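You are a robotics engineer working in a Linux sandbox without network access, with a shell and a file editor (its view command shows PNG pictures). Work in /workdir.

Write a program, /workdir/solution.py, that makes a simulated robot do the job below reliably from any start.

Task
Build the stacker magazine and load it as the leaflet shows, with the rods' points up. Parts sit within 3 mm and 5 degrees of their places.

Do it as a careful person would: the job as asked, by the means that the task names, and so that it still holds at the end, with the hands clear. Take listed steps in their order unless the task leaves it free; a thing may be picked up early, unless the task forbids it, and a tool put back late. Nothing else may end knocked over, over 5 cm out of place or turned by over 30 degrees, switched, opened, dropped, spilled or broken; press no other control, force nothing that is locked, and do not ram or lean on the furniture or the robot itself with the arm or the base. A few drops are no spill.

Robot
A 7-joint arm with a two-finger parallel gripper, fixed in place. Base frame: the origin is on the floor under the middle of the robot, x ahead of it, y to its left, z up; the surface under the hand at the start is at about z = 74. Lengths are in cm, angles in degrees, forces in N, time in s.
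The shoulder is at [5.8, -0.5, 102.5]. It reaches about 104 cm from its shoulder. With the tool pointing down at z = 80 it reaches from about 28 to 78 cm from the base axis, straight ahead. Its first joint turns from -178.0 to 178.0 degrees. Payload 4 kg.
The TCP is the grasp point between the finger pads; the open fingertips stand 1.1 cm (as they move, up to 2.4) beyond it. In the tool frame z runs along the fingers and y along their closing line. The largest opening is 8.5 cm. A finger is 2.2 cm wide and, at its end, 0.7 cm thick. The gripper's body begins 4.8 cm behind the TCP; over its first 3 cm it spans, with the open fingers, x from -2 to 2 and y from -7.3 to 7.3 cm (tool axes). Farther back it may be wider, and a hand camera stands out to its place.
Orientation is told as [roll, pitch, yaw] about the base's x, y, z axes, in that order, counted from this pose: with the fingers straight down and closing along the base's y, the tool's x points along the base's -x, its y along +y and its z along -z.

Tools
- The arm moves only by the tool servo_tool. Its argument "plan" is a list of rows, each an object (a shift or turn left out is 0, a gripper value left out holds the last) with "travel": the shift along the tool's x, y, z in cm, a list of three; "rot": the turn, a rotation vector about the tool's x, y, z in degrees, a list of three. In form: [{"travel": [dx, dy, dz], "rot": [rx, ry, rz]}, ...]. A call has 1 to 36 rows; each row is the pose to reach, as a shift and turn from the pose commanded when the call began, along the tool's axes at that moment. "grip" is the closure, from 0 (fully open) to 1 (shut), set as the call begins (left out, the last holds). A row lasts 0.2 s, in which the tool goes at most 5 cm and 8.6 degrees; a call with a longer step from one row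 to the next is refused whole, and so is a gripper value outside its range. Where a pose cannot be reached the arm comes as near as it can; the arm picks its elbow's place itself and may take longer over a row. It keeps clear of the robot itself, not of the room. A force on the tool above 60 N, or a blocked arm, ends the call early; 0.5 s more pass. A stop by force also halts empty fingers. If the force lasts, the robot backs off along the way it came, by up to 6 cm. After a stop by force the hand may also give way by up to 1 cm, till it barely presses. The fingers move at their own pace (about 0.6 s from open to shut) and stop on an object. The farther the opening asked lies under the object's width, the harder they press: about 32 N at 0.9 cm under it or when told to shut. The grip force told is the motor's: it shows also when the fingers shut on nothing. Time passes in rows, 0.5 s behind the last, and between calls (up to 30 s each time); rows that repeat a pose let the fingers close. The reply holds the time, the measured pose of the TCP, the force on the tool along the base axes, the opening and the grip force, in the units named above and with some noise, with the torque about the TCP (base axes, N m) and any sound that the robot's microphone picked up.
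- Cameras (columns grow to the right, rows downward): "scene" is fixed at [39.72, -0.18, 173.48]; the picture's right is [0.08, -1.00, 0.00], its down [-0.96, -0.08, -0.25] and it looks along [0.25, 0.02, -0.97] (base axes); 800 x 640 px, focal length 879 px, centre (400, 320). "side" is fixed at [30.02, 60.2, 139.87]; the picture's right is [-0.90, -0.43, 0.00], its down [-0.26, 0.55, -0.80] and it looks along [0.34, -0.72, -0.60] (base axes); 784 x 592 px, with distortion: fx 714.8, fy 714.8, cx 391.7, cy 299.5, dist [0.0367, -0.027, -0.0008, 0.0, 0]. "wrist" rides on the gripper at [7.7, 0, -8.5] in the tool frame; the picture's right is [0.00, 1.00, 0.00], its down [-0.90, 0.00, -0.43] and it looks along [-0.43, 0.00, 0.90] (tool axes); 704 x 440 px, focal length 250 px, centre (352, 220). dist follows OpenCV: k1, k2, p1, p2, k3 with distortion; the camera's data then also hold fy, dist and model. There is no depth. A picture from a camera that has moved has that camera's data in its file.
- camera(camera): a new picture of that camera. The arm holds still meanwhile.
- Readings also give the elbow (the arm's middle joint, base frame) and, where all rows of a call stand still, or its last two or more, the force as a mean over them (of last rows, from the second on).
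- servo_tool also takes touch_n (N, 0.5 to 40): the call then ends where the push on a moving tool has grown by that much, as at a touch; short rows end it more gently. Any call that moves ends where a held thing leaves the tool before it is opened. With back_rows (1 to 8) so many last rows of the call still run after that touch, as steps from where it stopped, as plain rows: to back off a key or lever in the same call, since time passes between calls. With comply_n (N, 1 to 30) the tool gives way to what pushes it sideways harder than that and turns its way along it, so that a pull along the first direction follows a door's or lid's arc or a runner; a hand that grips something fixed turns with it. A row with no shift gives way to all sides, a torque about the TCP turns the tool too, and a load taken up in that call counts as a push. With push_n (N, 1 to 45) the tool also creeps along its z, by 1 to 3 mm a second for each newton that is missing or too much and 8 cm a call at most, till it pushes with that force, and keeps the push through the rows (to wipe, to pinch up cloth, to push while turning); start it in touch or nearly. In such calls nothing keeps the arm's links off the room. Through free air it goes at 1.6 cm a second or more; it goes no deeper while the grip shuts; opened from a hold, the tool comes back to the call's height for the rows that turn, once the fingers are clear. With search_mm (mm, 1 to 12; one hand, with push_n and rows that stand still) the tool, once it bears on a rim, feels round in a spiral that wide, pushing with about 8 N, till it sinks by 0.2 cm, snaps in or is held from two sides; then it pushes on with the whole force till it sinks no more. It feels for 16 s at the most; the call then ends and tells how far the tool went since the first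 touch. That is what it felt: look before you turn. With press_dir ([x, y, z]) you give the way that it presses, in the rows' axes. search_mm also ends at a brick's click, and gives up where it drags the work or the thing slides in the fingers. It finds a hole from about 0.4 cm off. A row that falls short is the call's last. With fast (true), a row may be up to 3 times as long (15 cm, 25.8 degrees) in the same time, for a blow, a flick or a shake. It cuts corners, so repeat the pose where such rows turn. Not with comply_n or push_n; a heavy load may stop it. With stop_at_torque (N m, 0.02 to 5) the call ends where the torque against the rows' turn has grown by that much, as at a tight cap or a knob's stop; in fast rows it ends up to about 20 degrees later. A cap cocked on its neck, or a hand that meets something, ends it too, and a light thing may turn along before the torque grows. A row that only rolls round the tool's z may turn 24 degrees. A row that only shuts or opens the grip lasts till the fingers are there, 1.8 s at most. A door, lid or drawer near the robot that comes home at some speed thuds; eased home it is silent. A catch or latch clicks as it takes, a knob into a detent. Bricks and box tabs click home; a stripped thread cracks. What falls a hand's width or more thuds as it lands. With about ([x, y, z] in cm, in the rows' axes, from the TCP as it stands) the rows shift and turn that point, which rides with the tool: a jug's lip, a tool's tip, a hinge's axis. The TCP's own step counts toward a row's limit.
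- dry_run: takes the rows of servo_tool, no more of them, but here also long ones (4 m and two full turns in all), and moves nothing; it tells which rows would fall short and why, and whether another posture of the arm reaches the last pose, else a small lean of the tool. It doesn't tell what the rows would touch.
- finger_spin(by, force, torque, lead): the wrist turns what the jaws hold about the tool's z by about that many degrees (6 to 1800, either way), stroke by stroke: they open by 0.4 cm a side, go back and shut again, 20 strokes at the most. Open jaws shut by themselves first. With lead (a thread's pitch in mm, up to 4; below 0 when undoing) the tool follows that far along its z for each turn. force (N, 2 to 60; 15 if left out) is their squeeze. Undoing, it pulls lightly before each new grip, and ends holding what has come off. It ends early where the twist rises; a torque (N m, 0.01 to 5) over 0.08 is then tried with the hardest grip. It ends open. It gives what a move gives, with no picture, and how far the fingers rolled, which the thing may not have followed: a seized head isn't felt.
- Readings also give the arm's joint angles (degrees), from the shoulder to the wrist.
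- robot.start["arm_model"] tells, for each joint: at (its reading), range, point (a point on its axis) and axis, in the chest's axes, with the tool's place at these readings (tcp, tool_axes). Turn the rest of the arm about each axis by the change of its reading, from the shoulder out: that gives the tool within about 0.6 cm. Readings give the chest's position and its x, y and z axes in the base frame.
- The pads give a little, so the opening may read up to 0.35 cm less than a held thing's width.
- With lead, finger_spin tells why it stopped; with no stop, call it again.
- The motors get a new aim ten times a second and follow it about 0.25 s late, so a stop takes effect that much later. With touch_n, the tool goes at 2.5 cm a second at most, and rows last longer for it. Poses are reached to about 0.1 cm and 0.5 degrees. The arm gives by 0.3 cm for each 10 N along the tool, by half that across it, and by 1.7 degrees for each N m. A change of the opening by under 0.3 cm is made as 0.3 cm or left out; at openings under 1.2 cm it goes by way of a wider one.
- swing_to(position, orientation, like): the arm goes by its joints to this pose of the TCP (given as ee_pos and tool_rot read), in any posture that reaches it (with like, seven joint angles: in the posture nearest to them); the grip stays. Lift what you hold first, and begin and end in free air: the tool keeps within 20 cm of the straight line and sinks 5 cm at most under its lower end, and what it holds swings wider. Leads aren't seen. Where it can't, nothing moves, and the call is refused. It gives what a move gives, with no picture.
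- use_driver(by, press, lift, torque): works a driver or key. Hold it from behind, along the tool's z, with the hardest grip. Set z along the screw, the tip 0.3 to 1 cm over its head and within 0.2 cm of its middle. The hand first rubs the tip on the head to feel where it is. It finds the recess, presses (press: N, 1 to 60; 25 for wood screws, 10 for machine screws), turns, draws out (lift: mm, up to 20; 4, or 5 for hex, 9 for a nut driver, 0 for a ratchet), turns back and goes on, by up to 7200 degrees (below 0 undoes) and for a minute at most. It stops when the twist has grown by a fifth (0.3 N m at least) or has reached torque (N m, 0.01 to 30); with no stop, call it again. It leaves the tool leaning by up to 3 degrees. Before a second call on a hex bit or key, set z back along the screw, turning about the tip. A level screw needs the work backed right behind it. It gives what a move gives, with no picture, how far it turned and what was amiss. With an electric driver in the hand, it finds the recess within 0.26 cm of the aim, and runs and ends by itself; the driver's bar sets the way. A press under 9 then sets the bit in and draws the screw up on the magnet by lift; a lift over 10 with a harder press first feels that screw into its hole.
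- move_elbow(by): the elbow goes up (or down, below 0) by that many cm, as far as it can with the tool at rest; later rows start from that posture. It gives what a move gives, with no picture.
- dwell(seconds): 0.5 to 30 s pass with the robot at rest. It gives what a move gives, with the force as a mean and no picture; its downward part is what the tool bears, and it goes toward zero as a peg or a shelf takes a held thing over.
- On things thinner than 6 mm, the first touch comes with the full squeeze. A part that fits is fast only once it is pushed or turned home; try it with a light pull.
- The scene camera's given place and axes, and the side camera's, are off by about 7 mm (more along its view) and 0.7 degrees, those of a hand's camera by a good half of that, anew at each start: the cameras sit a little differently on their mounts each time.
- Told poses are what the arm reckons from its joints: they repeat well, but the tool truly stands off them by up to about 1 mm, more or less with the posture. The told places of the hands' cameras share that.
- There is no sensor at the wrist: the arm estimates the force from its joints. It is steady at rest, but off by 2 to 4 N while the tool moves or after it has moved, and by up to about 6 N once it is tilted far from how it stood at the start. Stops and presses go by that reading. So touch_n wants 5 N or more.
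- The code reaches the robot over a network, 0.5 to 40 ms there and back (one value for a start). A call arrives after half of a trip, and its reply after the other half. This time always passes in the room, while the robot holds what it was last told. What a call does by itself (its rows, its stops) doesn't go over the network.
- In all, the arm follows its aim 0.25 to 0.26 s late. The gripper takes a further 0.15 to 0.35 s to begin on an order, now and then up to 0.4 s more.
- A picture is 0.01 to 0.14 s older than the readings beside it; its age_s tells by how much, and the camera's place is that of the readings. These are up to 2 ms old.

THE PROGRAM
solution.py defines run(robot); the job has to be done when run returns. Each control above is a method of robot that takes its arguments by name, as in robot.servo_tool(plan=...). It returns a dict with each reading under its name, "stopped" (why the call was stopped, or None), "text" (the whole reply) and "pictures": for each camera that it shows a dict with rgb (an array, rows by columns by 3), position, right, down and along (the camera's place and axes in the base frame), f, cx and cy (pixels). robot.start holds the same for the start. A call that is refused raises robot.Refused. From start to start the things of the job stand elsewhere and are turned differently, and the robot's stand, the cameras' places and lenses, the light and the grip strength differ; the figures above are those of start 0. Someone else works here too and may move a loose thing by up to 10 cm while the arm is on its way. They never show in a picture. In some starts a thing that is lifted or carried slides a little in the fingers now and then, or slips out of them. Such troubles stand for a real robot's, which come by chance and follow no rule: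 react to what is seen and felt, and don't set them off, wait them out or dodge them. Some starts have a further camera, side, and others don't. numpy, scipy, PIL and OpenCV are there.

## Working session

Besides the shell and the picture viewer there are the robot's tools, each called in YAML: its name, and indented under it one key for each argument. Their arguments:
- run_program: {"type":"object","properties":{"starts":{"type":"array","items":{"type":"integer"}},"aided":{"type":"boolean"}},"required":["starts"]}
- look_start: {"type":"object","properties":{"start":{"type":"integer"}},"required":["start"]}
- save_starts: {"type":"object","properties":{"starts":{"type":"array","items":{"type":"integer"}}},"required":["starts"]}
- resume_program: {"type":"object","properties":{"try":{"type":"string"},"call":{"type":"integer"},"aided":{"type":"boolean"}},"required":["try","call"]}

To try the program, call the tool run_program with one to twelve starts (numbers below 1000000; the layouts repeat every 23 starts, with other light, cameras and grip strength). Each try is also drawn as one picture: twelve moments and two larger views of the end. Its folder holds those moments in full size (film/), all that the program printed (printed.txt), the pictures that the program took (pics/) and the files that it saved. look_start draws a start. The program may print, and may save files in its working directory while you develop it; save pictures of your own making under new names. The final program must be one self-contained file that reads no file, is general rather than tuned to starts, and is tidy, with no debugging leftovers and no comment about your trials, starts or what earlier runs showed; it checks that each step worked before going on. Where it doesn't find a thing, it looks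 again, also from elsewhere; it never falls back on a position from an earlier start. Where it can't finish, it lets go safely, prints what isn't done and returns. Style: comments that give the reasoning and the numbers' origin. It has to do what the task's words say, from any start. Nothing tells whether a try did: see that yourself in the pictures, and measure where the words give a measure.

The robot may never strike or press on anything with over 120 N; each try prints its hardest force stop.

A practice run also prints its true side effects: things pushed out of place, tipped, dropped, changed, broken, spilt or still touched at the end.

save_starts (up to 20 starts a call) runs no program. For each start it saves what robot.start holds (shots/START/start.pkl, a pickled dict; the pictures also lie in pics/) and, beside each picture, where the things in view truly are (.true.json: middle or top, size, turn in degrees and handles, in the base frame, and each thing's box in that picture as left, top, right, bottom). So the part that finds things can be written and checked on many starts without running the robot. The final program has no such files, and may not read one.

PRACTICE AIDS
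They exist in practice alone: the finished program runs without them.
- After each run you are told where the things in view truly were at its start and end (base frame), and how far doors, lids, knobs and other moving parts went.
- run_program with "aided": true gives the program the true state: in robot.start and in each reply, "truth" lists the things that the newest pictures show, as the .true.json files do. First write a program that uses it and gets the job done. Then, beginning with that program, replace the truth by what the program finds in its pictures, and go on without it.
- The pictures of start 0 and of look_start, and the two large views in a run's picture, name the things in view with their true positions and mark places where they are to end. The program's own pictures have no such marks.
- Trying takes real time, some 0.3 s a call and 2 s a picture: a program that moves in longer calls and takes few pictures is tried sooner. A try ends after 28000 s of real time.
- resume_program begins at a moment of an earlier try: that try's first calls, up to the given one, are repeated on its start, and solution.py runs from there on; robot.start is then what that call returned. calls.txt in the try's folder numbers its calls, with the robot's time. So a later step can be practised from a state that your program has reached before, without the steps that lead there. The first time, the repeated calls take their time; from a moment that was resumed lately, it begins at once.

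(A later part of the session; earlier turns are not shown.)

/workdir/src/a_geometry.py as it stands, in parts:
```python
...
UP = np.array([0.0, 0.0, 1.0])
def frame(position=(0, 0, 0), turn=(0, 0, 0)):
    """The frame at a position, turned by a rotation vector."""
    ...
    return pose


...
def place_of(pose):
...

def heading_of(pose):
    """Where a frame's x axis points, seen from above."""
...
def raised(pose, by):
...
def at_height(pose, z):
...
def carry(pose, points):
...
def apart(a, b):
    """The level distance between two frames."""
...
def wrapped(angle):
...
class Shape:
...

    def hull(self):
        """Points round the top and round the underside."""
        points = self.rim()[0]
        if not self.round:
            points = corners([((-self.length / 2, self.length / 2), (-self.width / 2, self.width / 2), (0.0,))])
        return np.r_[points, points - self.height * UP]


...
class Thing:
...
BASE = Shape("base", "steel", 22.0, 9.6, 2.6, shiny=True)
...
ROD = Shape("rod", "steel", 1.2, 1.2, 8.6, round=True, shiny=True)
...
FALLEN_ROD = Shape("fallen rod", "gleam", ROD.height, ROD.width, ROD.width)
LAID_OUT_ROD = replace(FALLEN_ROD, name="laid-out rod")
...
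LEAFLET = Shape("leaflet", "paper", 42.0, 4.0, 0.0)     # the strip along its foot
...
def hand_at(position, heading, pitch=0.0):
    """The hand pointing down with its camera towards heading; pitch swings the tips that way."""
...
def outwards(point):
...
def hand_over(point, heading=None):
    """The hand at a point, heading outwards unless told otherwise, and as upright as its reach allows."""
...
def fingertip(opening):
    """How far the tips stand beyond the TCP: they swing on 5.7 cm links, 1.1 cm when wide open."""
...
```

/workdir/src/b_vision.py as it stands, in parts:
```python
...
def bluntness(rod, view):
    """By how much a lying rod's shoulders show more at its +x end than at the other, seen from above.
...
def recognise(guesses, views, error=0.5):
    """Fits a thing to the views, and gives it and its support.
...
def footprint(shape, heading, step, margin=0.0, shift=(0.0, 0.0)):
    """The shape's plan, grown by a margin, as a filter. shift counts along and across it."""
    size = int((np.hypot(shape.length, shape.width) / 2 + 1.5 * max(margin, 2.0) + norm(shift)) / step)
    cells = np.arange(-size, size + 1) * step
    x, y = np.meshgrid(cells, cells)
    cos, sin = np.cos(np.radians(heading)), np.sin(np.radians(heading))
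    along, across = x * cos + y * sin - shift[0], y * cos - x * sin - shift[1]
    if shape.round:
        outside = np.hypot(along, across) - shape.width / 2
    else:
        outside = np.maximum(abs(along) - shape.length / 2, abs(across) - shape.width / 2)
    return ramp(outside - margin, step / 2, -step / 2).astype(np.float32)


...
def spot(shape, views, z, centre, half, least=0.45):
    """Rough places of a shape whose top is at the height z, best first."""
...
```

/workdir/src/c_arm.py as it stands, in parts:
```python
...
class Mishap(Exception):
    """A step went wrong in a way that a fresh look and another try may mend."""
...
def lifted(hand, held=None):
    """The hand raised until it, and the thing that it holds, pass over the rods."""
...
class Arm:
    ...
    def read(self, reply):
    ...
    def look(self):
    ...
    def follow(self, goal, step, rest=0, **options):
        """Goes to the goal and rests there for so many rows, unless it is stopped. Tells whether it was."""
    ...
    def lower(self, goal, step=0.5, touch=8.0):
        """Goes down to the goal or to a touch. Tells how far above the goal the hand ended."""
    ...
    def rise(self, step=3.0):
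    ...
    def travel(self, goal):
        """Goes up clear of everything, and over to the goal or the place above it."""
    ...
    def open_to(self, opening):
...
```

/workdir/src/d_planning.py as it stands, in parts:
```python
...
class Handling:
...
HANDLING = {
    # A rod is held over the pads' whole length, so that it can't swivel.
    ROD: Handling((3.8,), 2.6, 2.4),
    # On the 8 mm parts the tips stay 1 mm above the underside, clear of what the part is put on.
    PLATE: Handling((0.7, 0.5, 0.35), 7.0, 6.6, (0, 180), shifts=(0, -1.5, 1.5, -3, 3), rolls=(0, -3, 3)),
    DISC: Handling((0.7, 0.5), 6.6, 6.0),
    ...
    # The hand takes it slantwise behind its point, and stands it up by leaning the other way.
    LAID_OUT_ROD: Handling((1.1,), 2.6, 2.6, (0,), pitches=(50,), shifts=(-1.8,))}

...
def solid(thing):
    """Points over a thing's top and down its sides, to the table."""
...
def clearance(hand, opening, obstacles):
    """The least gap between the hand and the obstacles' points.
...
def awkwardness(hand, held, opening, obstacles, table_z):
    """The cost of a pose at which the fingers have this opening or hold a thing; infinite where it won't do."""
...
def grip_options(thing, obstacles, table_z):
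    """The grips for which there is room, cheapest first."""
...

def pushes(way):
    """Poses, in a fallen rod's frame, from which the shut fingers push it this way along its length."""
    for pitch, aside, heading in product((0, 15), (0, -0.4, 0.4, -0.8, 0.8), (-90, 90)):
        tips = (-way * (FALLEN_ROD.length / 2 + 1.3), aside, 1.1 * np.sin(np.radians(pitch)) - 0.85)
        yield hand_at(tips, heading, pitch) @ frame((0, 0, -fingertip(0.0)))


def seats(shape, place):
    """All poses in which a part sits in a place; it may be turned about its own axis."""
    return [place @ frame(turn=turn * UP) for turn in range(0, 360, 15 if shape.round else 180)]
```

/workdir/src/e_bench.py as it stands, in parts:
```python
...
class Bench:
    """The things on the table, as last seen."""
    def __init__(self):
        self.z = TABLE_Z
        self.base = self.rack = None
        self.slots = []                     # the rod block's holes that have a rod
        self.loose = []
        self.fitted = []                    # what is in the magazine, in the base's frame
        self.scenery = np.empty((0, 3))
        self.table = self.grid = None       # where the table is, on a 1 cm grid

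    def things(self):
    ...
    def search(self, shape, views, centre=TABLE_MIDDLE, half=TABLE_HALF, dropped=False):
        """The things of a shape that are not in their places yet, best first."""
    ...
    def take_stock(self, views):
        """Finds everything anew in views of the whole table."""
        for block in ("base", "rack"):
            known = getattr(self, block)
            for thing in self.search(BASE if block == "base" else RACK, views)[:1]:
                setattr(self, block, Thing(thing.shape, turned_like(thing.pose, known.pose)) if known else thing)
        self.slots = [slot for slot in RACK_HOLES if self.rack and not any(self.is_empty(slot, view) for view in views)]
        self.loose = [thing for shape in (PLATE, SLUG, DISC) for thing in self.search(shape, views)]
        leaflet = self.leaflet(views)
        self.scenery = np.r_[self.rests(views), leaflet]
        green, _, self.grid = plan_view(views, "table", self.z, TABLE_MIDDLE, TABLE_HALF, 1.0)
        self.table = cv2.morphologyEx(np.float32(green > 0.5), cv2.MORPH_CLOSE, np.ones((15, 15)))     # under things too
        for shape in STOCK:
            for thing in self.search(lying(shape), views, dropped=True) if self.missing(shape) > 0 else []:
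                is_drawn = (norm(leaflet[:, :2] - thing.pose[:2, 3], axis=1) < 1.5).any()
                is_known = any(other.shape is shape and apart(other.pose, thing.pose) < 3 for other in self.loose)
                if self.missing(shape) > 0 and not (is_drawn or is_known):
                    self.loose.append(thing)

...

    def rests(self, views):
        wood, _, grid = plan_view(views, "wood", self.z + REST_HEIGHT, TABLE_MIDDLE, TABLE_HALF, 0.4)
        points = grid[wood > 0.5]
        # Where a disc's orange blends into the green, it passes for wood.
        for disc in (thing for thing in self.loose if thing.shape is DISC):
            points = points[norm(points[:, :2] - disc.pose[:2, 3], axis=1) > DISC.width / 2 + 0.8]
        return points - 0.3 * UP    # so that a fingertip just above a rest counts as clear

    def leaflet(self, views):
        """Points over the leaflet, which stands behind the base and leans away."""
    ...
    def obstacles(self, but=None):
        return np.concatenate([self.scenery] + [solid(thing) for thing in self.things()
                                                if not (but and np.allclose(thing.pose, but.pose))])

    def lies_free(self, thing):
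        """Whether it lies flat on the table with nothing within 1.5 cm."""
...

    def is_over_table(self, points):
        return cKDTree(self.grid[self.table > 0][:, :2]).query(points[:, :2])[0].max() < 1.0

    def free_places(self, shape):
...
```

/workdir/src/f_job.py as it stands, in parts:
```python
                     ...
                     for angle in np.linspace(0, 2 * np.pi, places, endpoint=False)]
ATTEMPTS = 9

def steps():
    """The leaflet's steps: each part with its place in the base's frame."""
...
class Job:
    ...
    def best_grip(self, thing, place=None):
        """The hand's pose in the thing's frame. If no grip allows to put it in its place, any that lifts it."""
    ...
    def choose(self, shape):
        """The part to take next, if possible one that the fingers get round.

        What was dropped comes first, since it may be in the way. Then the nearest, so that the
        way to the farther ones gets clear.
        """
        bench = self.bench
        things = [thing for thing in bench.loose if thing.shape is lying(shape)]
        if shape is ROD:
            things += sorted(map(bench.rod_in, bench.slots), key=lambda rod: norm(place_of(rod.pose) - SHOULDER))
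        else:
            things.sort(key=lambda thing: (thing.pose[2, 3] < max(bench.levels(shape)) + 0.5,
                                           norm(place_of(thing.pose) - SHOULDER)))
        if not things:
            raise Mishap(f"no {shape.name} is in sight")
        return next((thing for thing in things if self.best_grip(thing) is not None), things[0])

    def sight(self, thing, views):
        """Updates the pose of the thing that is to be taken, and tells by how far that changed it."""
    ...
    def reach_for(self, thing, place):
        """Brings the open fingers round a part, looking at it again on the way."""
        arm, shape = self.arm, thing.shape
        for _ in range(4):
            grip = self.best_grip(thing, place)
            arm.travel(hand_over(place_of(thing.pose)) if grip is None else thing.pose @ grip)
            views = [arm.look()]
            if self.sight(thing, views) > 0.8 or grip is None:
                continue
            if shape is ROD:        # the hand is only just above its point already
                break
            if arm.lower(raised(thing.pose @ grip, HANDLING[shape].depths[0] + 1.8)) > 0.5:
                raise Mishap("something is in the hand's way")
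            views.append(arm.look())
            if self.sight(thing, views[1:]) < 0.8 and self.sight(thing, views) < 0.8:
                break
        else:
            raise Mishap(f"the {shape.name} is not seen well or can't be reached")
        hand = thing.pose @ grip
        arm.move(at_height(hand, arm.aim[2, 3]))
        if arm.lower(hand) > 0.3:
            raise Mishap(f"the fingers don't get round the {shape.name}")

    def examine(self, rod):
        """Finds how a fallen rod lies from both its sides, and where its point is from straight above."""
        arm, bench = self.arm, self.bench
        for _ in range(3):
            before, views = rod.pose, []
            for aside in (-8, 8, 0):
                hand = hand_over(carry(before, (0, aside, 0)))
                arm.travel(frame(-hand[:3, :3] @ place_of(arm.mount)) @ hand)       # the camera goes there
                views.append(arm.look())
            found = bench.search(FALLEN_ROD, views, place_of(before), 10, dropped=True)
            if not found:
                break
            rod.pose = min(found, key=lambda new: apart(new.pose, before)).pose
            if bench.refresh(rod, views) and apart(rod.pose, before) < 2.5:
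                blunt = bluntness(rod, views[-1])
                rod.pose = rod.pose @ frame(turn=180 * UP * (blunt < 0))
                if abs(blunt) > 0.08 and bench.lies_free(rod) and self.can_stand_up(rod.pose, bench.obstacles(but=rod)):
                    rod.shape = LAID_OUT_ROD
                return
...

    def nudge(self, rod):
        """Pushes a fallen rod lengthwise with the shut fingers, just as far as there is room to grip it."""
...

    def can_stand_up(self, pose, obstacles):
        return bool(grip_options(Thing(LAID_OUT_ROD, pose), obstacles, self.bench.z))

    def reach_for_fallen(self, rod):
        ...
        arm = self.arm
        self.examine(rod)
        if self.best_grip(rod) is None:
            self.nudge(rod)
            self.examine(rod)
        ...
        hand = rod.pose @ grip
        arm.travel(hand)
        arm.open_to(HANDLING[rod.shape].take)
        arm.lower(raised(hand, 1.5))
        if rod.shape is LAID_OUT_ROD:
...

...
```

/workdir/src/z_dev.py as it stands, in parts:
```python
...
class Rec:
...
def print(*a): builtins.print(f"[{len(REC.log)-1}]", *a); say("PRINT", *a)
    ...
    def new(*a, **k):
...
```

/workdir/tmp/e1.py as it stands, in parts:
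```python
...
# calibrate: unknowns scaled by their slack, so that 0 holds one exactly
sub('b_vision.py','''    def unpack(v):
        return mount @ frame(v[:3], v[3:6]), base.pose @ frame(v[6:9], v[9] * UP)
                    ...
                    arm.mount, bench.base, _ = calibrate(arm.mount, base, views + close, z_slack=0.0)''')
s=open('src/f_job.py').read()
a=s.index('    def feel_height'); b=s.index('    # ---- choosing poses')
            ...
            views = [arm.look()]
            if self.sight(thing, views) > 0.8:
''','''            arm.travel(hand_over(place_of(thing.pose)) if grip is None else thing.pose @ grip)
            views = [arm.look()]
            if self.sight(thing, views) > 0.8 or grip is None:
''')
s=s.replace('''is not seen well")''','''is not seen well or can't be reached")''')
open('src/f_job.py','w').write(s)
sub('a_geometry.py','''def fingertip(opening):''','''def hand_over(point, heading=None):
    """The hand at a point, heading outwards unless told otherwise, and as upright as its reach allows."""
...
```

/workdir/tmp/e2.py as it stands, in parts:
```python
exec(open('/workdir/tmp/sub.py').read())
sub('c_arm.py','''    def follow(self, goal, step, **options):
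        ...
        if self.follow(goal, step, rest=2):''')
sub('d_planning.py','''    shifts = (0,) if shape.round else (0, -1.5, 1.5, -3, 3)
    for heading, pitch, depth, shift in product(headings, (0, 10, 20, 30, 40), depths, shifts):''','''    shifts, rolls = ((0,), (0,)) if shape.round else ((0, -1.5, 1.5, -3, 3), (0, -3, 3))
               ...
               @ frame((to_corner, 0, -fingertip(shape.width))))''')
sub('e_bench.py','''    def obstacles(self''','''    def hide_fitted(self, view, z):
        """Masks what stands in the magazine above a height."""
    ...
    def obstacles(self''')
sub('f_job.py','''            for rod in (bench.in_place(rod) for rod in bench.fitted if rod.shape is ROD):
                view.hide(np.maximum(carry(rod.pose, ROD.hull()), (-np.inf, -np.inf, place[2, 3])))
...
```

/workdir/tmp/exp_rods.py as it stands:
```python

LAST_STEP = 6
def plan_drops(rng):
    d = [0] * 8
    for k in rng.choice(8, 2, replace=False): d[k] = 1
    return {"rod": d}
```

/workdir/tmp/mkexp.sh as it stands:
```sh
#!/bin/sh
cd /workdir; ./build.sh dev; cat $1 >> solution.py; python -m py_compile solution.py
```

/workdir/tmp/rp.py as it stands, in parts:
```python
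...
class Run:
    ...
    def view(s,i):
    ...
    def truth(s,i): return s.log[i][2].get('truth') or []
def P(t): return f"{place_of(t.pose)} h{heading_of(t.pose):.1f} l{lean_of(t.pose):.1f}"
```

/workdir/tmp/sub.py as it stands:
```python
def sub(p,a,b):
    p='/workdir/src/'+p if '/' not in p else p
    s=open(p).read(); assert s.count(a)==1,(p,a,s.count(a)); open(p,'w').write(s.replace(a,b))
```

```bash
cd /workdir && python - <<'E'
exec(open('tmp/sub.py').read())
sub('a_geometry.py','''    def hull(self):''','''    def outside(self, x, y):
        """How far these points lie outside its plan; below 0 inside."""
        if self.round:
            return np.hypot(x, y) - self.width / 2
        return np.maximum(abs(x) - self.length / 2, abs(y) - self.width / 2)

    def hull(self):''')
sub('b_vision.py','''    along, across = x * cos + y * sin - shift[0], y * cos - x * sin - shift[1]
    if shape.round:
        outside = np.hypot(along, across) - shape.width / 2
    else:
        outside = np.maximum(abs(along) - shape.length / 2, abs(across) - shape.width / 2)
''','''    outside = shape.outside(x * cos + y * sin - shift[0], y * cos - x * sin - shift[1])
''')
s=open('src/d_planning.py').read()
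a=s.index('def pushes'); b=s.index('def seats')
s=s[:a]+'''def overlap(thing, obstacles):
    """How many of the obstacles' points lie in a thing or over it."""
    x, y, z = carry(inv(thing.pose), obstacles).T
    return np.count_nonzero((thing.shape.outside(x, y) < -0.25) & (z > 0.5 - thing.shape.height))


def drags(shape):
    """Ways to drag a part, shortest first: its shifts cm by cm. A rod goes only lengthwise, or it would roll."""
    for length, heading in product((2, 4, 6, 9, 12, 15), range(0, 360, 180 if shape is FALLEN_ROD else 45)):
        yield [frame(carry(frame(turn=heading * UP), (x, 0, 0))) for x in range(length + 1)]


def presses(shape):
    """Poses, in a part's frame, in which the shut fingers bear on its top."""
    spots = product((0, -2, 2, -3.2, 3.2), (0, -0.6, 0.6)) if shape is FALLEN_ROD else [(0, 0)]
    for (x, y), pitch, heading in product(spots, (0, 10, 20), range(0, 360, 90)):
        yield hand_at((x, y, 0), heading, pitch) @ frame((0, 0, -fingertip(0.0)))


'''+s[b:]
open('src/d_planning.py','w').write(s)

s=open('src/f_job.py').read()
a=s.index('    def examine'); b=s.index('    def can_stand_up')
s=s[:a]+'''    def nudge(self, thing):
        """Drags a part with the fingertips, just as far as there is room to grip it."""
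        arm, bench = self.arm, self.bench
        obstacles = bench.obstacles(but=thing)
        for shifts in drags(thing.shape):
            stages = [Thing(thing.shape, thing.pose @ shift) for shift in shifts]
            overlaps = [overlap(stage, obstacles) for stage in stages]
            if (overlaps[-1] or max(overlaps) > 1.5 * overlaps[0] or not bench.is_over_table(stages[-1])
                    or not grip_options(stages[-1], obstacles, bench.z)):
                continue
            for press in presses(thing.shape):
                if all(awkwardness(stage.pose @ press, None, 0.0, obstacles, bench.z) < np.inf for stage in stages):
                    arm.travel(thing.pose @ press)
                    arm.open_to(0.0)
                    arm.lower(raised(thing.pose @ press, 1.0))
                    arm.lower(raised(thing.pose @ press, -0.5), step=0.15, touch=6.0)
                    # The pads grip far better than the table: 6 N are enough for the heaviest part.
                    arm.follow(at_height(stages[-1].pose @ press, arm.aim[2, 3]), 0.4, push_n=6.0)
                    arm.aim, thing.pose = arm.pose, stages[-1].pose
                    arm.rise()
                    arm.open_to(HANDLING[thing.shape].take)
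                    return

    def examine(self, rod):
        """Finds how a fallen rod lies from both its sides, and where its point is from straight above."""
        arm, bench = self.arm, self.bench
        obstacles = bench.obstacles(but=rod)
        for _ in range(3):
            before, views = rod.pose, []
            for aside in (-6, 6, 0):
                eye = carry(before, (0, aside, 0))
                lookout = lifted(hand_over(carry(frame(eye, outwards(eye) * UP), (-arm.mount[0, 3], 0, 0))))
                if clearance(lookout, arm.opening, obstacles) > 0.5:
                    arm.travel(lookout)
                    views.append(arm.look())
            found = bench.search(FALLEN_ROD, views, place_of(before), 10, dropped=True) if views else []
            if not found:
                break
            nearest = min(found, key=lambda new: apart(new.pose, before))
            rod.pose = recognise([settled(nearest, obstacles, bench.z), nearest], views)[0].pose
            if apart(rod.pose, before) < 2.5:
                blunt = bluntness(rod, views[-1])
                rod.pose = rod.pose @ frame(turn=180 * UP * (blunt < 0))
                if abs(blunt) > 0.08 and bench.lies_free(rod) and self.can_stand_up(rod.pose, obstacles):
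                    rod.shape = LAID_OUT_ROD
                return
        raise Mishap("the fallen rod is not seen well")

'''+s[b:]
open('src/f_job.py','w').write(s)
sub('d_planning.py','''def drags(''','''def settled(thing, obstacles, table_z):
    """The thing lying level on whatever is under its middle."""
    under = obstacles[norm(obstacles[:, :2] - thing.pose[:2, 3], axis=1) < 0.4, 2]
    top = under.max(initial=table_z) + thing.shape.height
    return Thing(thing.shape, frame((*thing.pose[:2, 3], top), heading_of(thing.pose) * UP))


def drags(''')
sub('f_job.py','''        if self.best_grip(rod) is None:
            self.nudge(rod)''','''        if self.best_grip(rod) is None or overlap(rod, self.bench.obstacles(but=rod)):
            self.nudge(rod)''')
sub('f_job.py','''        arm.travel(hand)
        arm.open_to(HANDLING[rod.shape].take)
''','''        arm.travel(hand)
''')
sub('d_planning.py','Handling((1.1,), 2.6, 2.6, (0,)','Handling((1.1,), 2.0, 2.0, (0,)')
sub('f_job.py','''            if self.sight(thing, views) > 0.8 or grip is None:
                continue
''','''            if self.sight(thing, views) > 0.8:
                continue
            if grip is None:
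                if shape is not ROD and self.best_grip(thing) is None:
                    self.nudge(thing)
                continue
''')
sub('f_job.py','''        return next((thing for thing in things if self.best_grip(thing) is not None), things[0])''','''        return next((thing for thing in things if thing.shape is FALLEN_ROD or self.best_grip(thing) is not None), things[0])''')
sub('f_job.py','ATTEMPTS = 9','ATTEMPTS = 10')
sub('e_bench.py','''    def is_over_table(self, points):
        return cKDTree(self.grid[self.table > 0][:, :2]).query(points[:, :2])[0].max() < 1.0
''','''    def is_over_table(self, thing):
        """Whether all but its last cm is over the open table, not beyond the edge or on the leaflet."""
        points = carry(thing.pose, thing.shape.hull())
        return cKDTree(self.grid[self.table > 0][:, :2]).query(points[:, :2])[0].max() < 1.5
''')
sub('e_bench.py','''                is_drawn = (norm(leaflet[:, :2] - thing.pose[:2, 3], axis=1) < 1.5).any()
''','''                is_drawn = overlap(thing, leaflet) or not self.is_over_table(replace(thing, shape=ROD))
''')
E
grep -n "def leaflet" -A9 src/e_bench.py; python - <<'E'
exec(open('/workdir/tmp/rp.py').read())
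import re
R=Run('015_start13'); b=Bench(); b.z=73.97
V=[R.view(i) for i in R.shots[:4]]; b.base=b.search(BASE,V)[0]
for ids in (R.shots[:4],[119,121,123,125],[154,156,158,160]):
    V=[R.view(i) for i in ids]; print([P(t) for t in spot(LEAFLET,V,b.z,place_of(b.base.pose)+(22,0,0),(10,20),least=.3)])
print([t for t in R.truth(3)+R.truth(5)+R.truth(7) if 'leaf' in t['name']][:1])
E
```

```text
116:    def leaflet(self, views):
117-        """Points over the leaflet, which stands behind the base and leans away."""
118-        behind = place_of(self.base.pose) + (22, 0, 0)
119-        for foot in spot(LEAFLET, views, self.z, behind, (10, 20), least=0.3)[:1]:
120-            away = np.sign(foot.pose[0, 1])
121-            return carry(foot.pose, [(x, away * (z / np.tan(np.radians(LEAFLET_SLOPE)) - 2.5), z)
122-                                     for x in range(-24, 25) for z in range(28)])
123-        return np.empty((0, 3))
124-
125-    def rod_in(self, slot):
['[84.07 12.44 73.97] h-84.0 l0.0']
['[84.07 12.44 73.97] h-84.0 l0.0']
['[87.5  13.87 73.97] h-88.0 l0.0']
[{'name': 'leaflet', 'centre': [91.7, 13.0, 87.3], 'size': [42.0, 19.3, 26.5], 'yaw': -85.0, 'tilt': 0, 'foot_top_z': [74.0, 100.5]}]
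```

```bash
cd /workdir && python - <<'E'
exec(open('tmp/sub.py').read())
sub('e_bench.py','''    def is_over_table(self, thing):
        """Whether all but its last cm is over the open table, not beyond the edge or on the leaflet."""
        points = carry(thing.pose, thing.shape.hull())
        return cKDTree(self.grid[self.table > 0][:, :2]).query(points[:, :2])[0].max() < 1.5
''','''    def is_over_table(self, points):
        """Whether the points are over the open table: not beyond its edge, nor on the leaflet."""
        return cKDTree(self.grid[self.table > 0][:, :2]).query(points[..., :2])[0].max() < 1.2
''')
sub('e_bench.py','''                is_drawn = overlap(thing, leaflet) or not self.is_over_table(replace(thing, shape=ROD))
''','')
sub('e_bench.py','''and not (is_drawn or is_known):''','''and not is_known and self.is_over_table(thing.pose[None, :, 3]):''')
sub('e_bench.py','''        leaflet = self.leaflet(views)
        self.scenery = np.r_[self.rests(views), leaflet]
''','''        self.rests = self.find_rests(views)
        if not len(self.leaflet):
            self.leaflet = self.find_leaflet(views)
''')
sub('e_bench.py','def rests(','def find_rests(')
sub('e_bench.py','def leaflet(','def find_leaflet(')
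sub('e_bench.py','''        self.scenery = np.empty((0, 3))
''','''        self.rests = self.leaflet = np.empty((0, 3))        # points over them
''')
sub('e_bench.py','''        return np.concatenate([self.scenery] + [solid(thing) for thing in self.things()
                                                if not (but and np.allclose(thing.pose, but.pose))])''','''        others = [thing for thing in self.things() if not (but and np.allclose(thing.pose, but.pose))]
        return np.concatenate([self.rests, self.leaflet, *map(solid, others)])''')
sub('f_job.py','''            if (overlaps[-1] or max(overlaps) > 1.5 * overlaps[0] or not bench.is_over_table(stages[-1])
                    or not grip_options(stages[-1], obstacles, bench.z)):''','''            if (overlaps[-1] or max(overlaps) > 1.5 * overlaps[0]
                    or not bench.is_over_table(carry(stages[-1].pose, thing.shape.hull()))
                    or not grip_options(stages[-1], obstacles, bench.z)):''')
E
cat > tmp/t_nudge.py <<'E'
exec(open('/workdir/tmp/rp.py').read())
class FakeArm:
    aim=pose=np.eye(4)
    def __getattr__(s,n): return lambda *a,**k: print('  ',n,[place_of(x) if isinstance(x,np.ndarray) else x for x in a],[round(heading_of(x)) for x in a if isinstance(x,np.ndarray)]) if n in('travel','follow') else None
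def case(run,nrods,c,h,z):
    R=Run(run); j=Job.__new__(Job); j.arm=FakeArm(); b=j.bench=Bench(); b.z=73.97
    V=[R.view(i) for i in R.shots[:4]]; b.base=b.search(BASE,V)[0]; b.take_stock(V)
    if abs(wrapped(heading_of(b.base.pose)+90))>10: b.base.pose=b.base.pose@frame(turn=180*UP)
    b.fitted=list(steps())[:nrods]; b.slots=b.slots[:5-nrods]
    rod=Thing(FALLEN_ROD,frame((*c,z),h*UP)); b.loose.append(rod); t0=time.time()
    print(run,nrods,c,'grip',j.best_grip(rod) is not None,'overlap',overlap(rod,b.obstacles(but=rod))); j.nudge(rod); print('   t',round(time.time()-t0))
case('015_start15',5,(75.62,11),82,75.17)
case('015_start2',5,(54.5,9.6),90,77.77)
case('015_start2',3,(54.5,9.6),90,77.77)
case('015_start2',4,(58.2,11.6),100,77.77)
case('015_start2',3,(57.6,10),90,77.77)
case('015_start13',4,(45.8,19.9),95,75.17)
case('015_start13',4,(65,10),90,75.17)
E
python tmp/t_nudge.py
```

```text
015_start15 5 (75.62, 11) grip False overlap 0
   travel [array([76.07, 12.96, 77.62])] [-8]
   follow [array([76.62, 16.92,  0.  ]), 0.4] [-8]
   t 2
015_start2 5 (54.5, 9.6) grip False overlap 0
   t 18
015_start2 3 (54.5, 9.6) grip False overlap 0
   travel [array([53.65,  9.6 , 80.1 ])] [0]
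   follow [array([53.65, 13.6 ,  0.  ]), 0.4] [0]
   t 4
015_start2 4 (58.2, 11.6) grip False overlap 0
   travel [array([59.14,  9.73, 80.25])] [10]
   follow [array([59.83,  5.8 ,  0.  ]), 0.4] [10]
   t 6
015_start2 3 (57.6, 10) grip False overlap 0
   t 13
015_start13 4 (45.8, 19.9) grip True overlap 8
   travel [array([45.8 , 19.9 , 77.65])] [95]
   follow [array([45.63, 21.89,  0.  ]), 0.4] [95]
   t 1
015_start13 4 (65, 10) grip False overlap 0
   travel [array([65.6 , 10.  , 77.65])] [0]
   follow [array([65.6, 19. ,  0. ]), 0.4] [0]
   t 9
```

```bash
cd /workdir && python - <<'E'
exec(open('tmp/sub.py').read())
sub('d_planning.py','product((0, -2, 2, -3.2, 3.2), (0, -0.6, 0.6))','product((0, -2, 2, -3.2, 3.2, -4.2, 4.2), (0, -0.6, 0.6))')
sub('d_planning.py','product(spots, (0, 10, 20), range','product(spots, (0, 10, -10, 20, -20), range')
E
python tmp/t_nudge.py | grep -v follow | head -12; cat >> tmp/exp_rods.py <<'E'
ATTEMPTS = 6
E
sh tmp/mkexp.sh tmp/exp_rods.py
```

```text
015_start15 5 (75.62, 11) grip False overlap 0
   travel [array([76.07, 12.96, 77.62])] [-8]
   t 2
015_start2 5 (54.5, 9.6) grip False overlap 0
   travel [array([53.47,  5.4 , 80.22])] [0]
   t 8
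015_start2 3 (54.5, 9.6) grip False overlap 0
   travel [array([53.65,  9.6 , 80.1 ])] [0]
   t 4
015_start2 4 (58.2, 11.6) grip False overlap 0
   travel [array([59.63, 11.85, 80.1 ])] [10]
   t 5
1475 solution.py
```

run_program:
  starts: [2,15,20,9]
  aided: true

```text
start 2: the program ran to its end; ended at 499 s after 248 calls; force stops 0; side effects: none; picture: runs/017_start2/film.png
truly, at the start (base frame, cm): guide rod middle [59.0, 36.0, 78.9], turned -122.0 degrees; guide rod middle [56.6, 32.1, 78.9], turned -122.0 degrees; guide rod middle [54.1, 28.2, 78.9], turned -122.0 degrees; guide rod middle [63.1, 33.5, 78.9], turned -122.0 degrees; guide rod middle [60.6, 29.6, 78.9], turned -122.0 degrees; guide rod middle [58.2, 25.7, 78.9], turned -122.0 degrees; lift plate middle [41.0, 6.9, 75.6], turned -97.0 degrees; sawn slug middle [40.4, -11.7, 75.0], turned 46.0 degrees; sawn slug middle [51.7, -12.5, 75.0], turned -56.0 degrees; spacer disc middle [63.1, -5.9, 75.6], turned -97.0 degrees; sawn slug middle [38.9, -24.3, 75.0], turned -172.0 degrees; sawn slug middle [57.8, -28.6, 75.0], turned -119.0 degrees; spacer disc middle [62.1, -14.2, 75.6], turned -97.0 degrees; rod block middle [58.6, 30.8, 75.5], turned -122.0 degrees; magazine base middle [54.5, 10.0, 75.3], turned -90.0 degrees
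truly, at the end (base frame, cm): guide rod middle [52.7, 10.0, 79.1], turned -135.0 degrees; guide rod middle [56.3, 4.8, 79.1], turned -90.0 degrees; guide rod middle [56.3, 15.2, 79.1], turned 117.0 degrees; guide rod middle [52.7, 4.8, 79.1], turned -150.0 degrees; guide rod middle [52.7, 15.2, 79.1], turned -63.0 degrees; guide rod middle [56.3, 10.0, 79.1], turned -105.0 degrees; lift plate middle [41.0, 6.9, 75.6], turned -97.0 degrees; sawn slug middle [40.4, -11.7, 75.0], turned 46.0 degrees; sawn slug middle [51.7, -12.5, 75.0], turned -56.0 degrees; spacer disc middle [63.1, -5.9, 75.6], turned -97.0 degrees; sawn slug middle [38.9, -24.3, 75.0], turned -172.0 degrees; sawn slug middle [57.8, -28.6, 75.0], turned -119.0 degrees; spacer disc middle [62.1, -14.2, 75.6], turned -97.0 degrees; magazine base middle [54.5, 10.0, 75.3], turned -90.0 degrees; pad rest middle [62.6, -10.1, 74.6], turned -97.0 degrees; rod block middle [58.6, 30.8, 75.5], turned -122.0 degrees
[36] the rod slipped out of the fingers; looking again
[147] the rod slipped out of the fingers; looking again
[246] The magazine is built and loaded.

start 15: the program ran to its end; ended at 855 s after 468 calls; force stops 0; side effects: none; picture: runs/017_start15/film.png
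truly, at the start (base frame, cm): guide rod middle [52.4, 29.3, 78.9], turned -63.0 degrees; guide rod middle [54.5, 25.2, 78.9], turned -63.0 degrees; guide rod middle [56.6, 21.1, 78.9], turned -63.0 degrees; guide rod middle [56.7, 31.5, 78.9], turned -63.0 degrees; guide rod middle [58.8, 27.4, 78.9], turned -63.0 degrees; guide rod middle [60.9, 23.3, 78.9], turned -63.0 degrees; lift plate middle [80.8, 10.3, 74.4], turned -99.0 degrees; sawn slug middle [60.5, -12.4, 75.0], turned 47.0 degrees; sawn slug middle [58.4, -31.8, 75.0], turned -68.0 degrees; spacer disc middle [73.6, -11.7, 75.6], turned -66.0 degrees; sawn slug middle [50.4, -20.1, 75.0], turned 81.0 degrees; sawn slug middle [60.9, -22.1, 75.0], turned -174.0 degrees; spacer disc middle [77.0, -19.4, 75.6], turned -66.0 degrees; rod block middle [56.7, 26.3, 75.5], turned -63.0 degrees; plate rest middle [57.5, 5.0, 74.6], turned -90.0 degrees
truly, at the end (base frame, cm): guide rod middle [71.0, -0.2, 79.1], turned -136.0 degrees; guide rod middle [71.2, 10.2, 79.1], turned -115.0 degrees; guide rod middle [71.1, 5.0, 79.1], turned -46.0 degrees; guide rod middle [67.4, -0.1, 79.1], turned -20.0 degrees; guide rod middle [67.6, 10.3, 79.1], turned -137.0 degrees; guide rod middle [67.5, 5.1, 79.1], turned -110.0 degrees; lift plate middle [80.8, 10.3, 74.4], turned -99.0 degrees; sawn slug middle [60.5, -12.4, 75.0], turned 47.0 degrees; sawn slug middle [58.4, -31.8, 75.0], turned -68.0 degrees; spacer disc middle [73.6, -11.7, 75.6], turned -66.0 degrees; sawn slug middle [50.4, -20.1, 75.0], turned 81.0 degrees; sawn slug middle [60.9, -22.1, 75.0], turned -174.0 degrees; spacer disc middle [77.0, -19.4, 75.6], turned -66.0 degrees; magazine base middle [69.3, 5.0, 75.3], turned -91.0 degrees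; plate rest middle [55.0, 4.4, 74.6], turned -75.0 degrees; pad rest middle [75.3, -15.6, 74.6], turned -66.0 degrees
[116] the rod slipped out of the fingers; looking again
[404] the rod does not go in; looking again
[466] The magazine is built and loaded.

start 20: the program ran to its end; ended at 617 s after 287 calls; force stops 0; side effects: none; picture: runs/017_start20/film.png
truly, at the start (base frame, cm): guide rod middle [61.8, 28.7, 78.9], turned -91.0 degrees; guide rod middle [61.7, 24.1, 78.9], turned -91.0 degrees; guide rod middle [61.6, 19.5, 78.9], turned -91.0 degrees; guide rod middle [66.6, 28.7, 78.9], turned -91.0 degrees; guide rod middle [66.5, 24.1, 78.9], turned -91.0 degrees; guide rod middle [66.4, 19.5, 78.9], turned -91.0 degrees; lift plate middle [50.5, 15.5, 75.1], turned 110.0 degrees; sawn slug middle [62.2, -26.1, 75.0], turned -109.0 degrees; sawn slug middle [54.9, -35.1, 75.0], turned -110.0 degrees; spacer disc middle [69.8, -22.7, 75.6], turned -82.0 degrees; sawn slug middle [77.4, -8.3, 75.0], turned 138.0 degrees; sawn slug middle [80.9, -17.2, 75.0], turned 58.0 degrees; spacer disc middle [71.0, -31.1, 75.6], turned -82.0 degrees; plate rest middle [52.5, 0.0, 74.6], turned -90.0 degrees; pad rest middle [70.4, -26.9, 74.6], turned -82.0 degrees; magazine base middle [64.5, 0.0, 75.3], turned -90.0 degrees
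truly, at the end (base frame, cm): guide rod middle [66.3, -5.2, 79.1], turned -165.0 degrees; guide rod middle [66.3, 0.0, 79.1], turned -90.0 degrees; guide rod middle [66.3, 5.2, 79.1], turned -135.0 degrees; guide rod middle [62.7, -5.2, 79.1], turned 98.0 degrees; guide rod middle [62.7, 0.0, 79.1], turned -150.0 degrees; guide rod middle [62.7, 5.2, 79.1], turned 93.0 degrees; lift plate middle [50.5, 15.5, 75.1], turned 110.0 degrees; sawn slug middle [62.2, -26.1, 75.0], turned -109.0 degrees; sawn slug middle [54.9, -35.1, 75.0], turned -110.0 degrees; spacer disc middle [69.8, -22.7, 75.6], turned -82.0 degrees; sawn slug middle [77.4, -8.3, 75.0], turned 138.0 degrees; sawn slug middle [80.9, -17.2, 75.0], turned 58.0 degrees; spacer disc middle [71.0, -31.1, 75.6], turned -82.0 degrees; magazine base middle [64.5, 0.0, 75.3], turned -90.0 degrees; plate rest middle [52.5, 0.0, 74.6], turned -90.0 degrees; pad rest middle [70.4, -26.9, 74.6], turned -82.0 degrees
[95] the rod slipped out of the fingers; looking again
[217] the rod slipped out of the fingers; looking again
[285] The magazine is built and loaded.

start 9: the program ran to its end; ended at 1440 s after 447 calls; force stops 0; side effects: none; picture: runs/017_start9/film.png
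truly, at the start (base frame, cm): guide rod middle [54.5, 40.7, 78.9], turned -72.0 degrees; guide rod middle [55.9, 36.3, 78.9], turned -72.0 degrees; guide rod middle [57.4, 31.9, 78.9], turned -72.0 degrees; guide rod middle [59.1, 42.1, 78.9], turned -72.0 degrees; guide rod middle [60.5, 37.8, 78.9], turned -72.0 degrees; guide rod middle [61.9, 33.4, 78.9], turned -72.0 degrees; lift plate middle [49.2, 11.3, 75.6], turned -89.0 degrees; sawn slug middle [71.4, 13.0, 75.0], turned 77.0 degrees; sawn slug middle [41.0, 13.7, 75.0], turned 110.0 degrees; spacer disc middle [54.8, -6.8, 75.6], turned -100.0 degrees; sawn slug middle [77.0, -10.7, 75.0], turned -34.0 degrees; sawn slug middle [44.2, -11.7, 75.0], turned -77.0 degrees; spacer disc middle [53.4, -15.1, 75.6], turned -100.0 degrees; pad rest middle [54.1, -11.0, 74.6], turned -100.0 degrees; magazine base middle [59.5, 10.0, 75.3], turned -90.0 degrees; plate rest middle [49.2, 11.3, 74.6], turned -89.0 degrees
truly, at the end (base frame, cm): guide rod middle [61.3, 4.8, 79.1], turned -138.0 degrees; guide rod middle [61.3, 10.0, 79.1], turned -89.0 degrees; guide rod middle [61.3, 15.2, 79.1], turned -120.0 degrees; guide rod middle [57.7, 10.0, 79.1], turned -105.0 degrees; guide rod middle [59.2, 27.3, 78.3], turned -83.0 degrees; guide rod middle [57.7, 15.2, 79.1], turned -135.0 degrees; lift plate middle [49.2, 11.3, 75.6], turned -89.0 degrees; sawn slug middle [71.4, 13.0, 75.0], turned 77.0 degrees; sawn slug middle [41.0, 13.7, 75.0], turned 110.0 degrees; spacer disc middle [54.8, -6.8, 75.6], turned -100.0 degrees; sawn slug middle [77.0, -10.7, 75.0], turned -34.0 degrees; sawn slug middle [44.2, -11.7, 75.0], turned -77.0 degrees; spacer disc middle [53.4, -15.1, 75.6], turned -100.0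 degrees; rod block middle [58.2, 37.0, 75.5], turned -72.0 degrees; magazine base middle [59.5, 10.0, 75.3], turned -90.0 degrees; leaflet middle [88.4, 20.3, 87.3], turned -95.0 degrees
[75] the rod slipped out of the fingers; looking again
[165] the rod slipped out of the fingers; looking again
[203] the fallen rod is not seen well; looking again
[254] no rod is in sight; looking again
[285] no rod is in sight; looking again
[317] no rod is in sight; looking again
[349] no rod is in sight; looking again
[381] no rod is in sight; looking again
[413] no rod is in sight; looking again
[445] Stopped: a rod could not be fitted. Not fitted: rod.
```

```bash
cd /workdir && ls && wc -l src/*.py && cat build.sh && cat tmp/mkexp.sh
```

```text
__pycache__
build.sh
pics
runs
shots
solution.py
src
start0
tmp
  240 src/a_geometry.py
  332 src/b_vision.py
  124 src/c_arm.py
  109 src/d_planning.py
  159 src/e_bench.py
  420 src/f_job.py
   91 src/z_dev.py
 1475 total
#!/bin/sh
cd /workdir; cat src/[a-f]_*.py > solution.py; [ "$1" = dev ] && cat src/z_dev.py >> solution.py; python -m py_compile solution.py && wc -l solution.py
#!/bin/sh
cd /workdir; ./build.sh dev; cat $1 >> solution.py; python -m py_compile solution.py
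```

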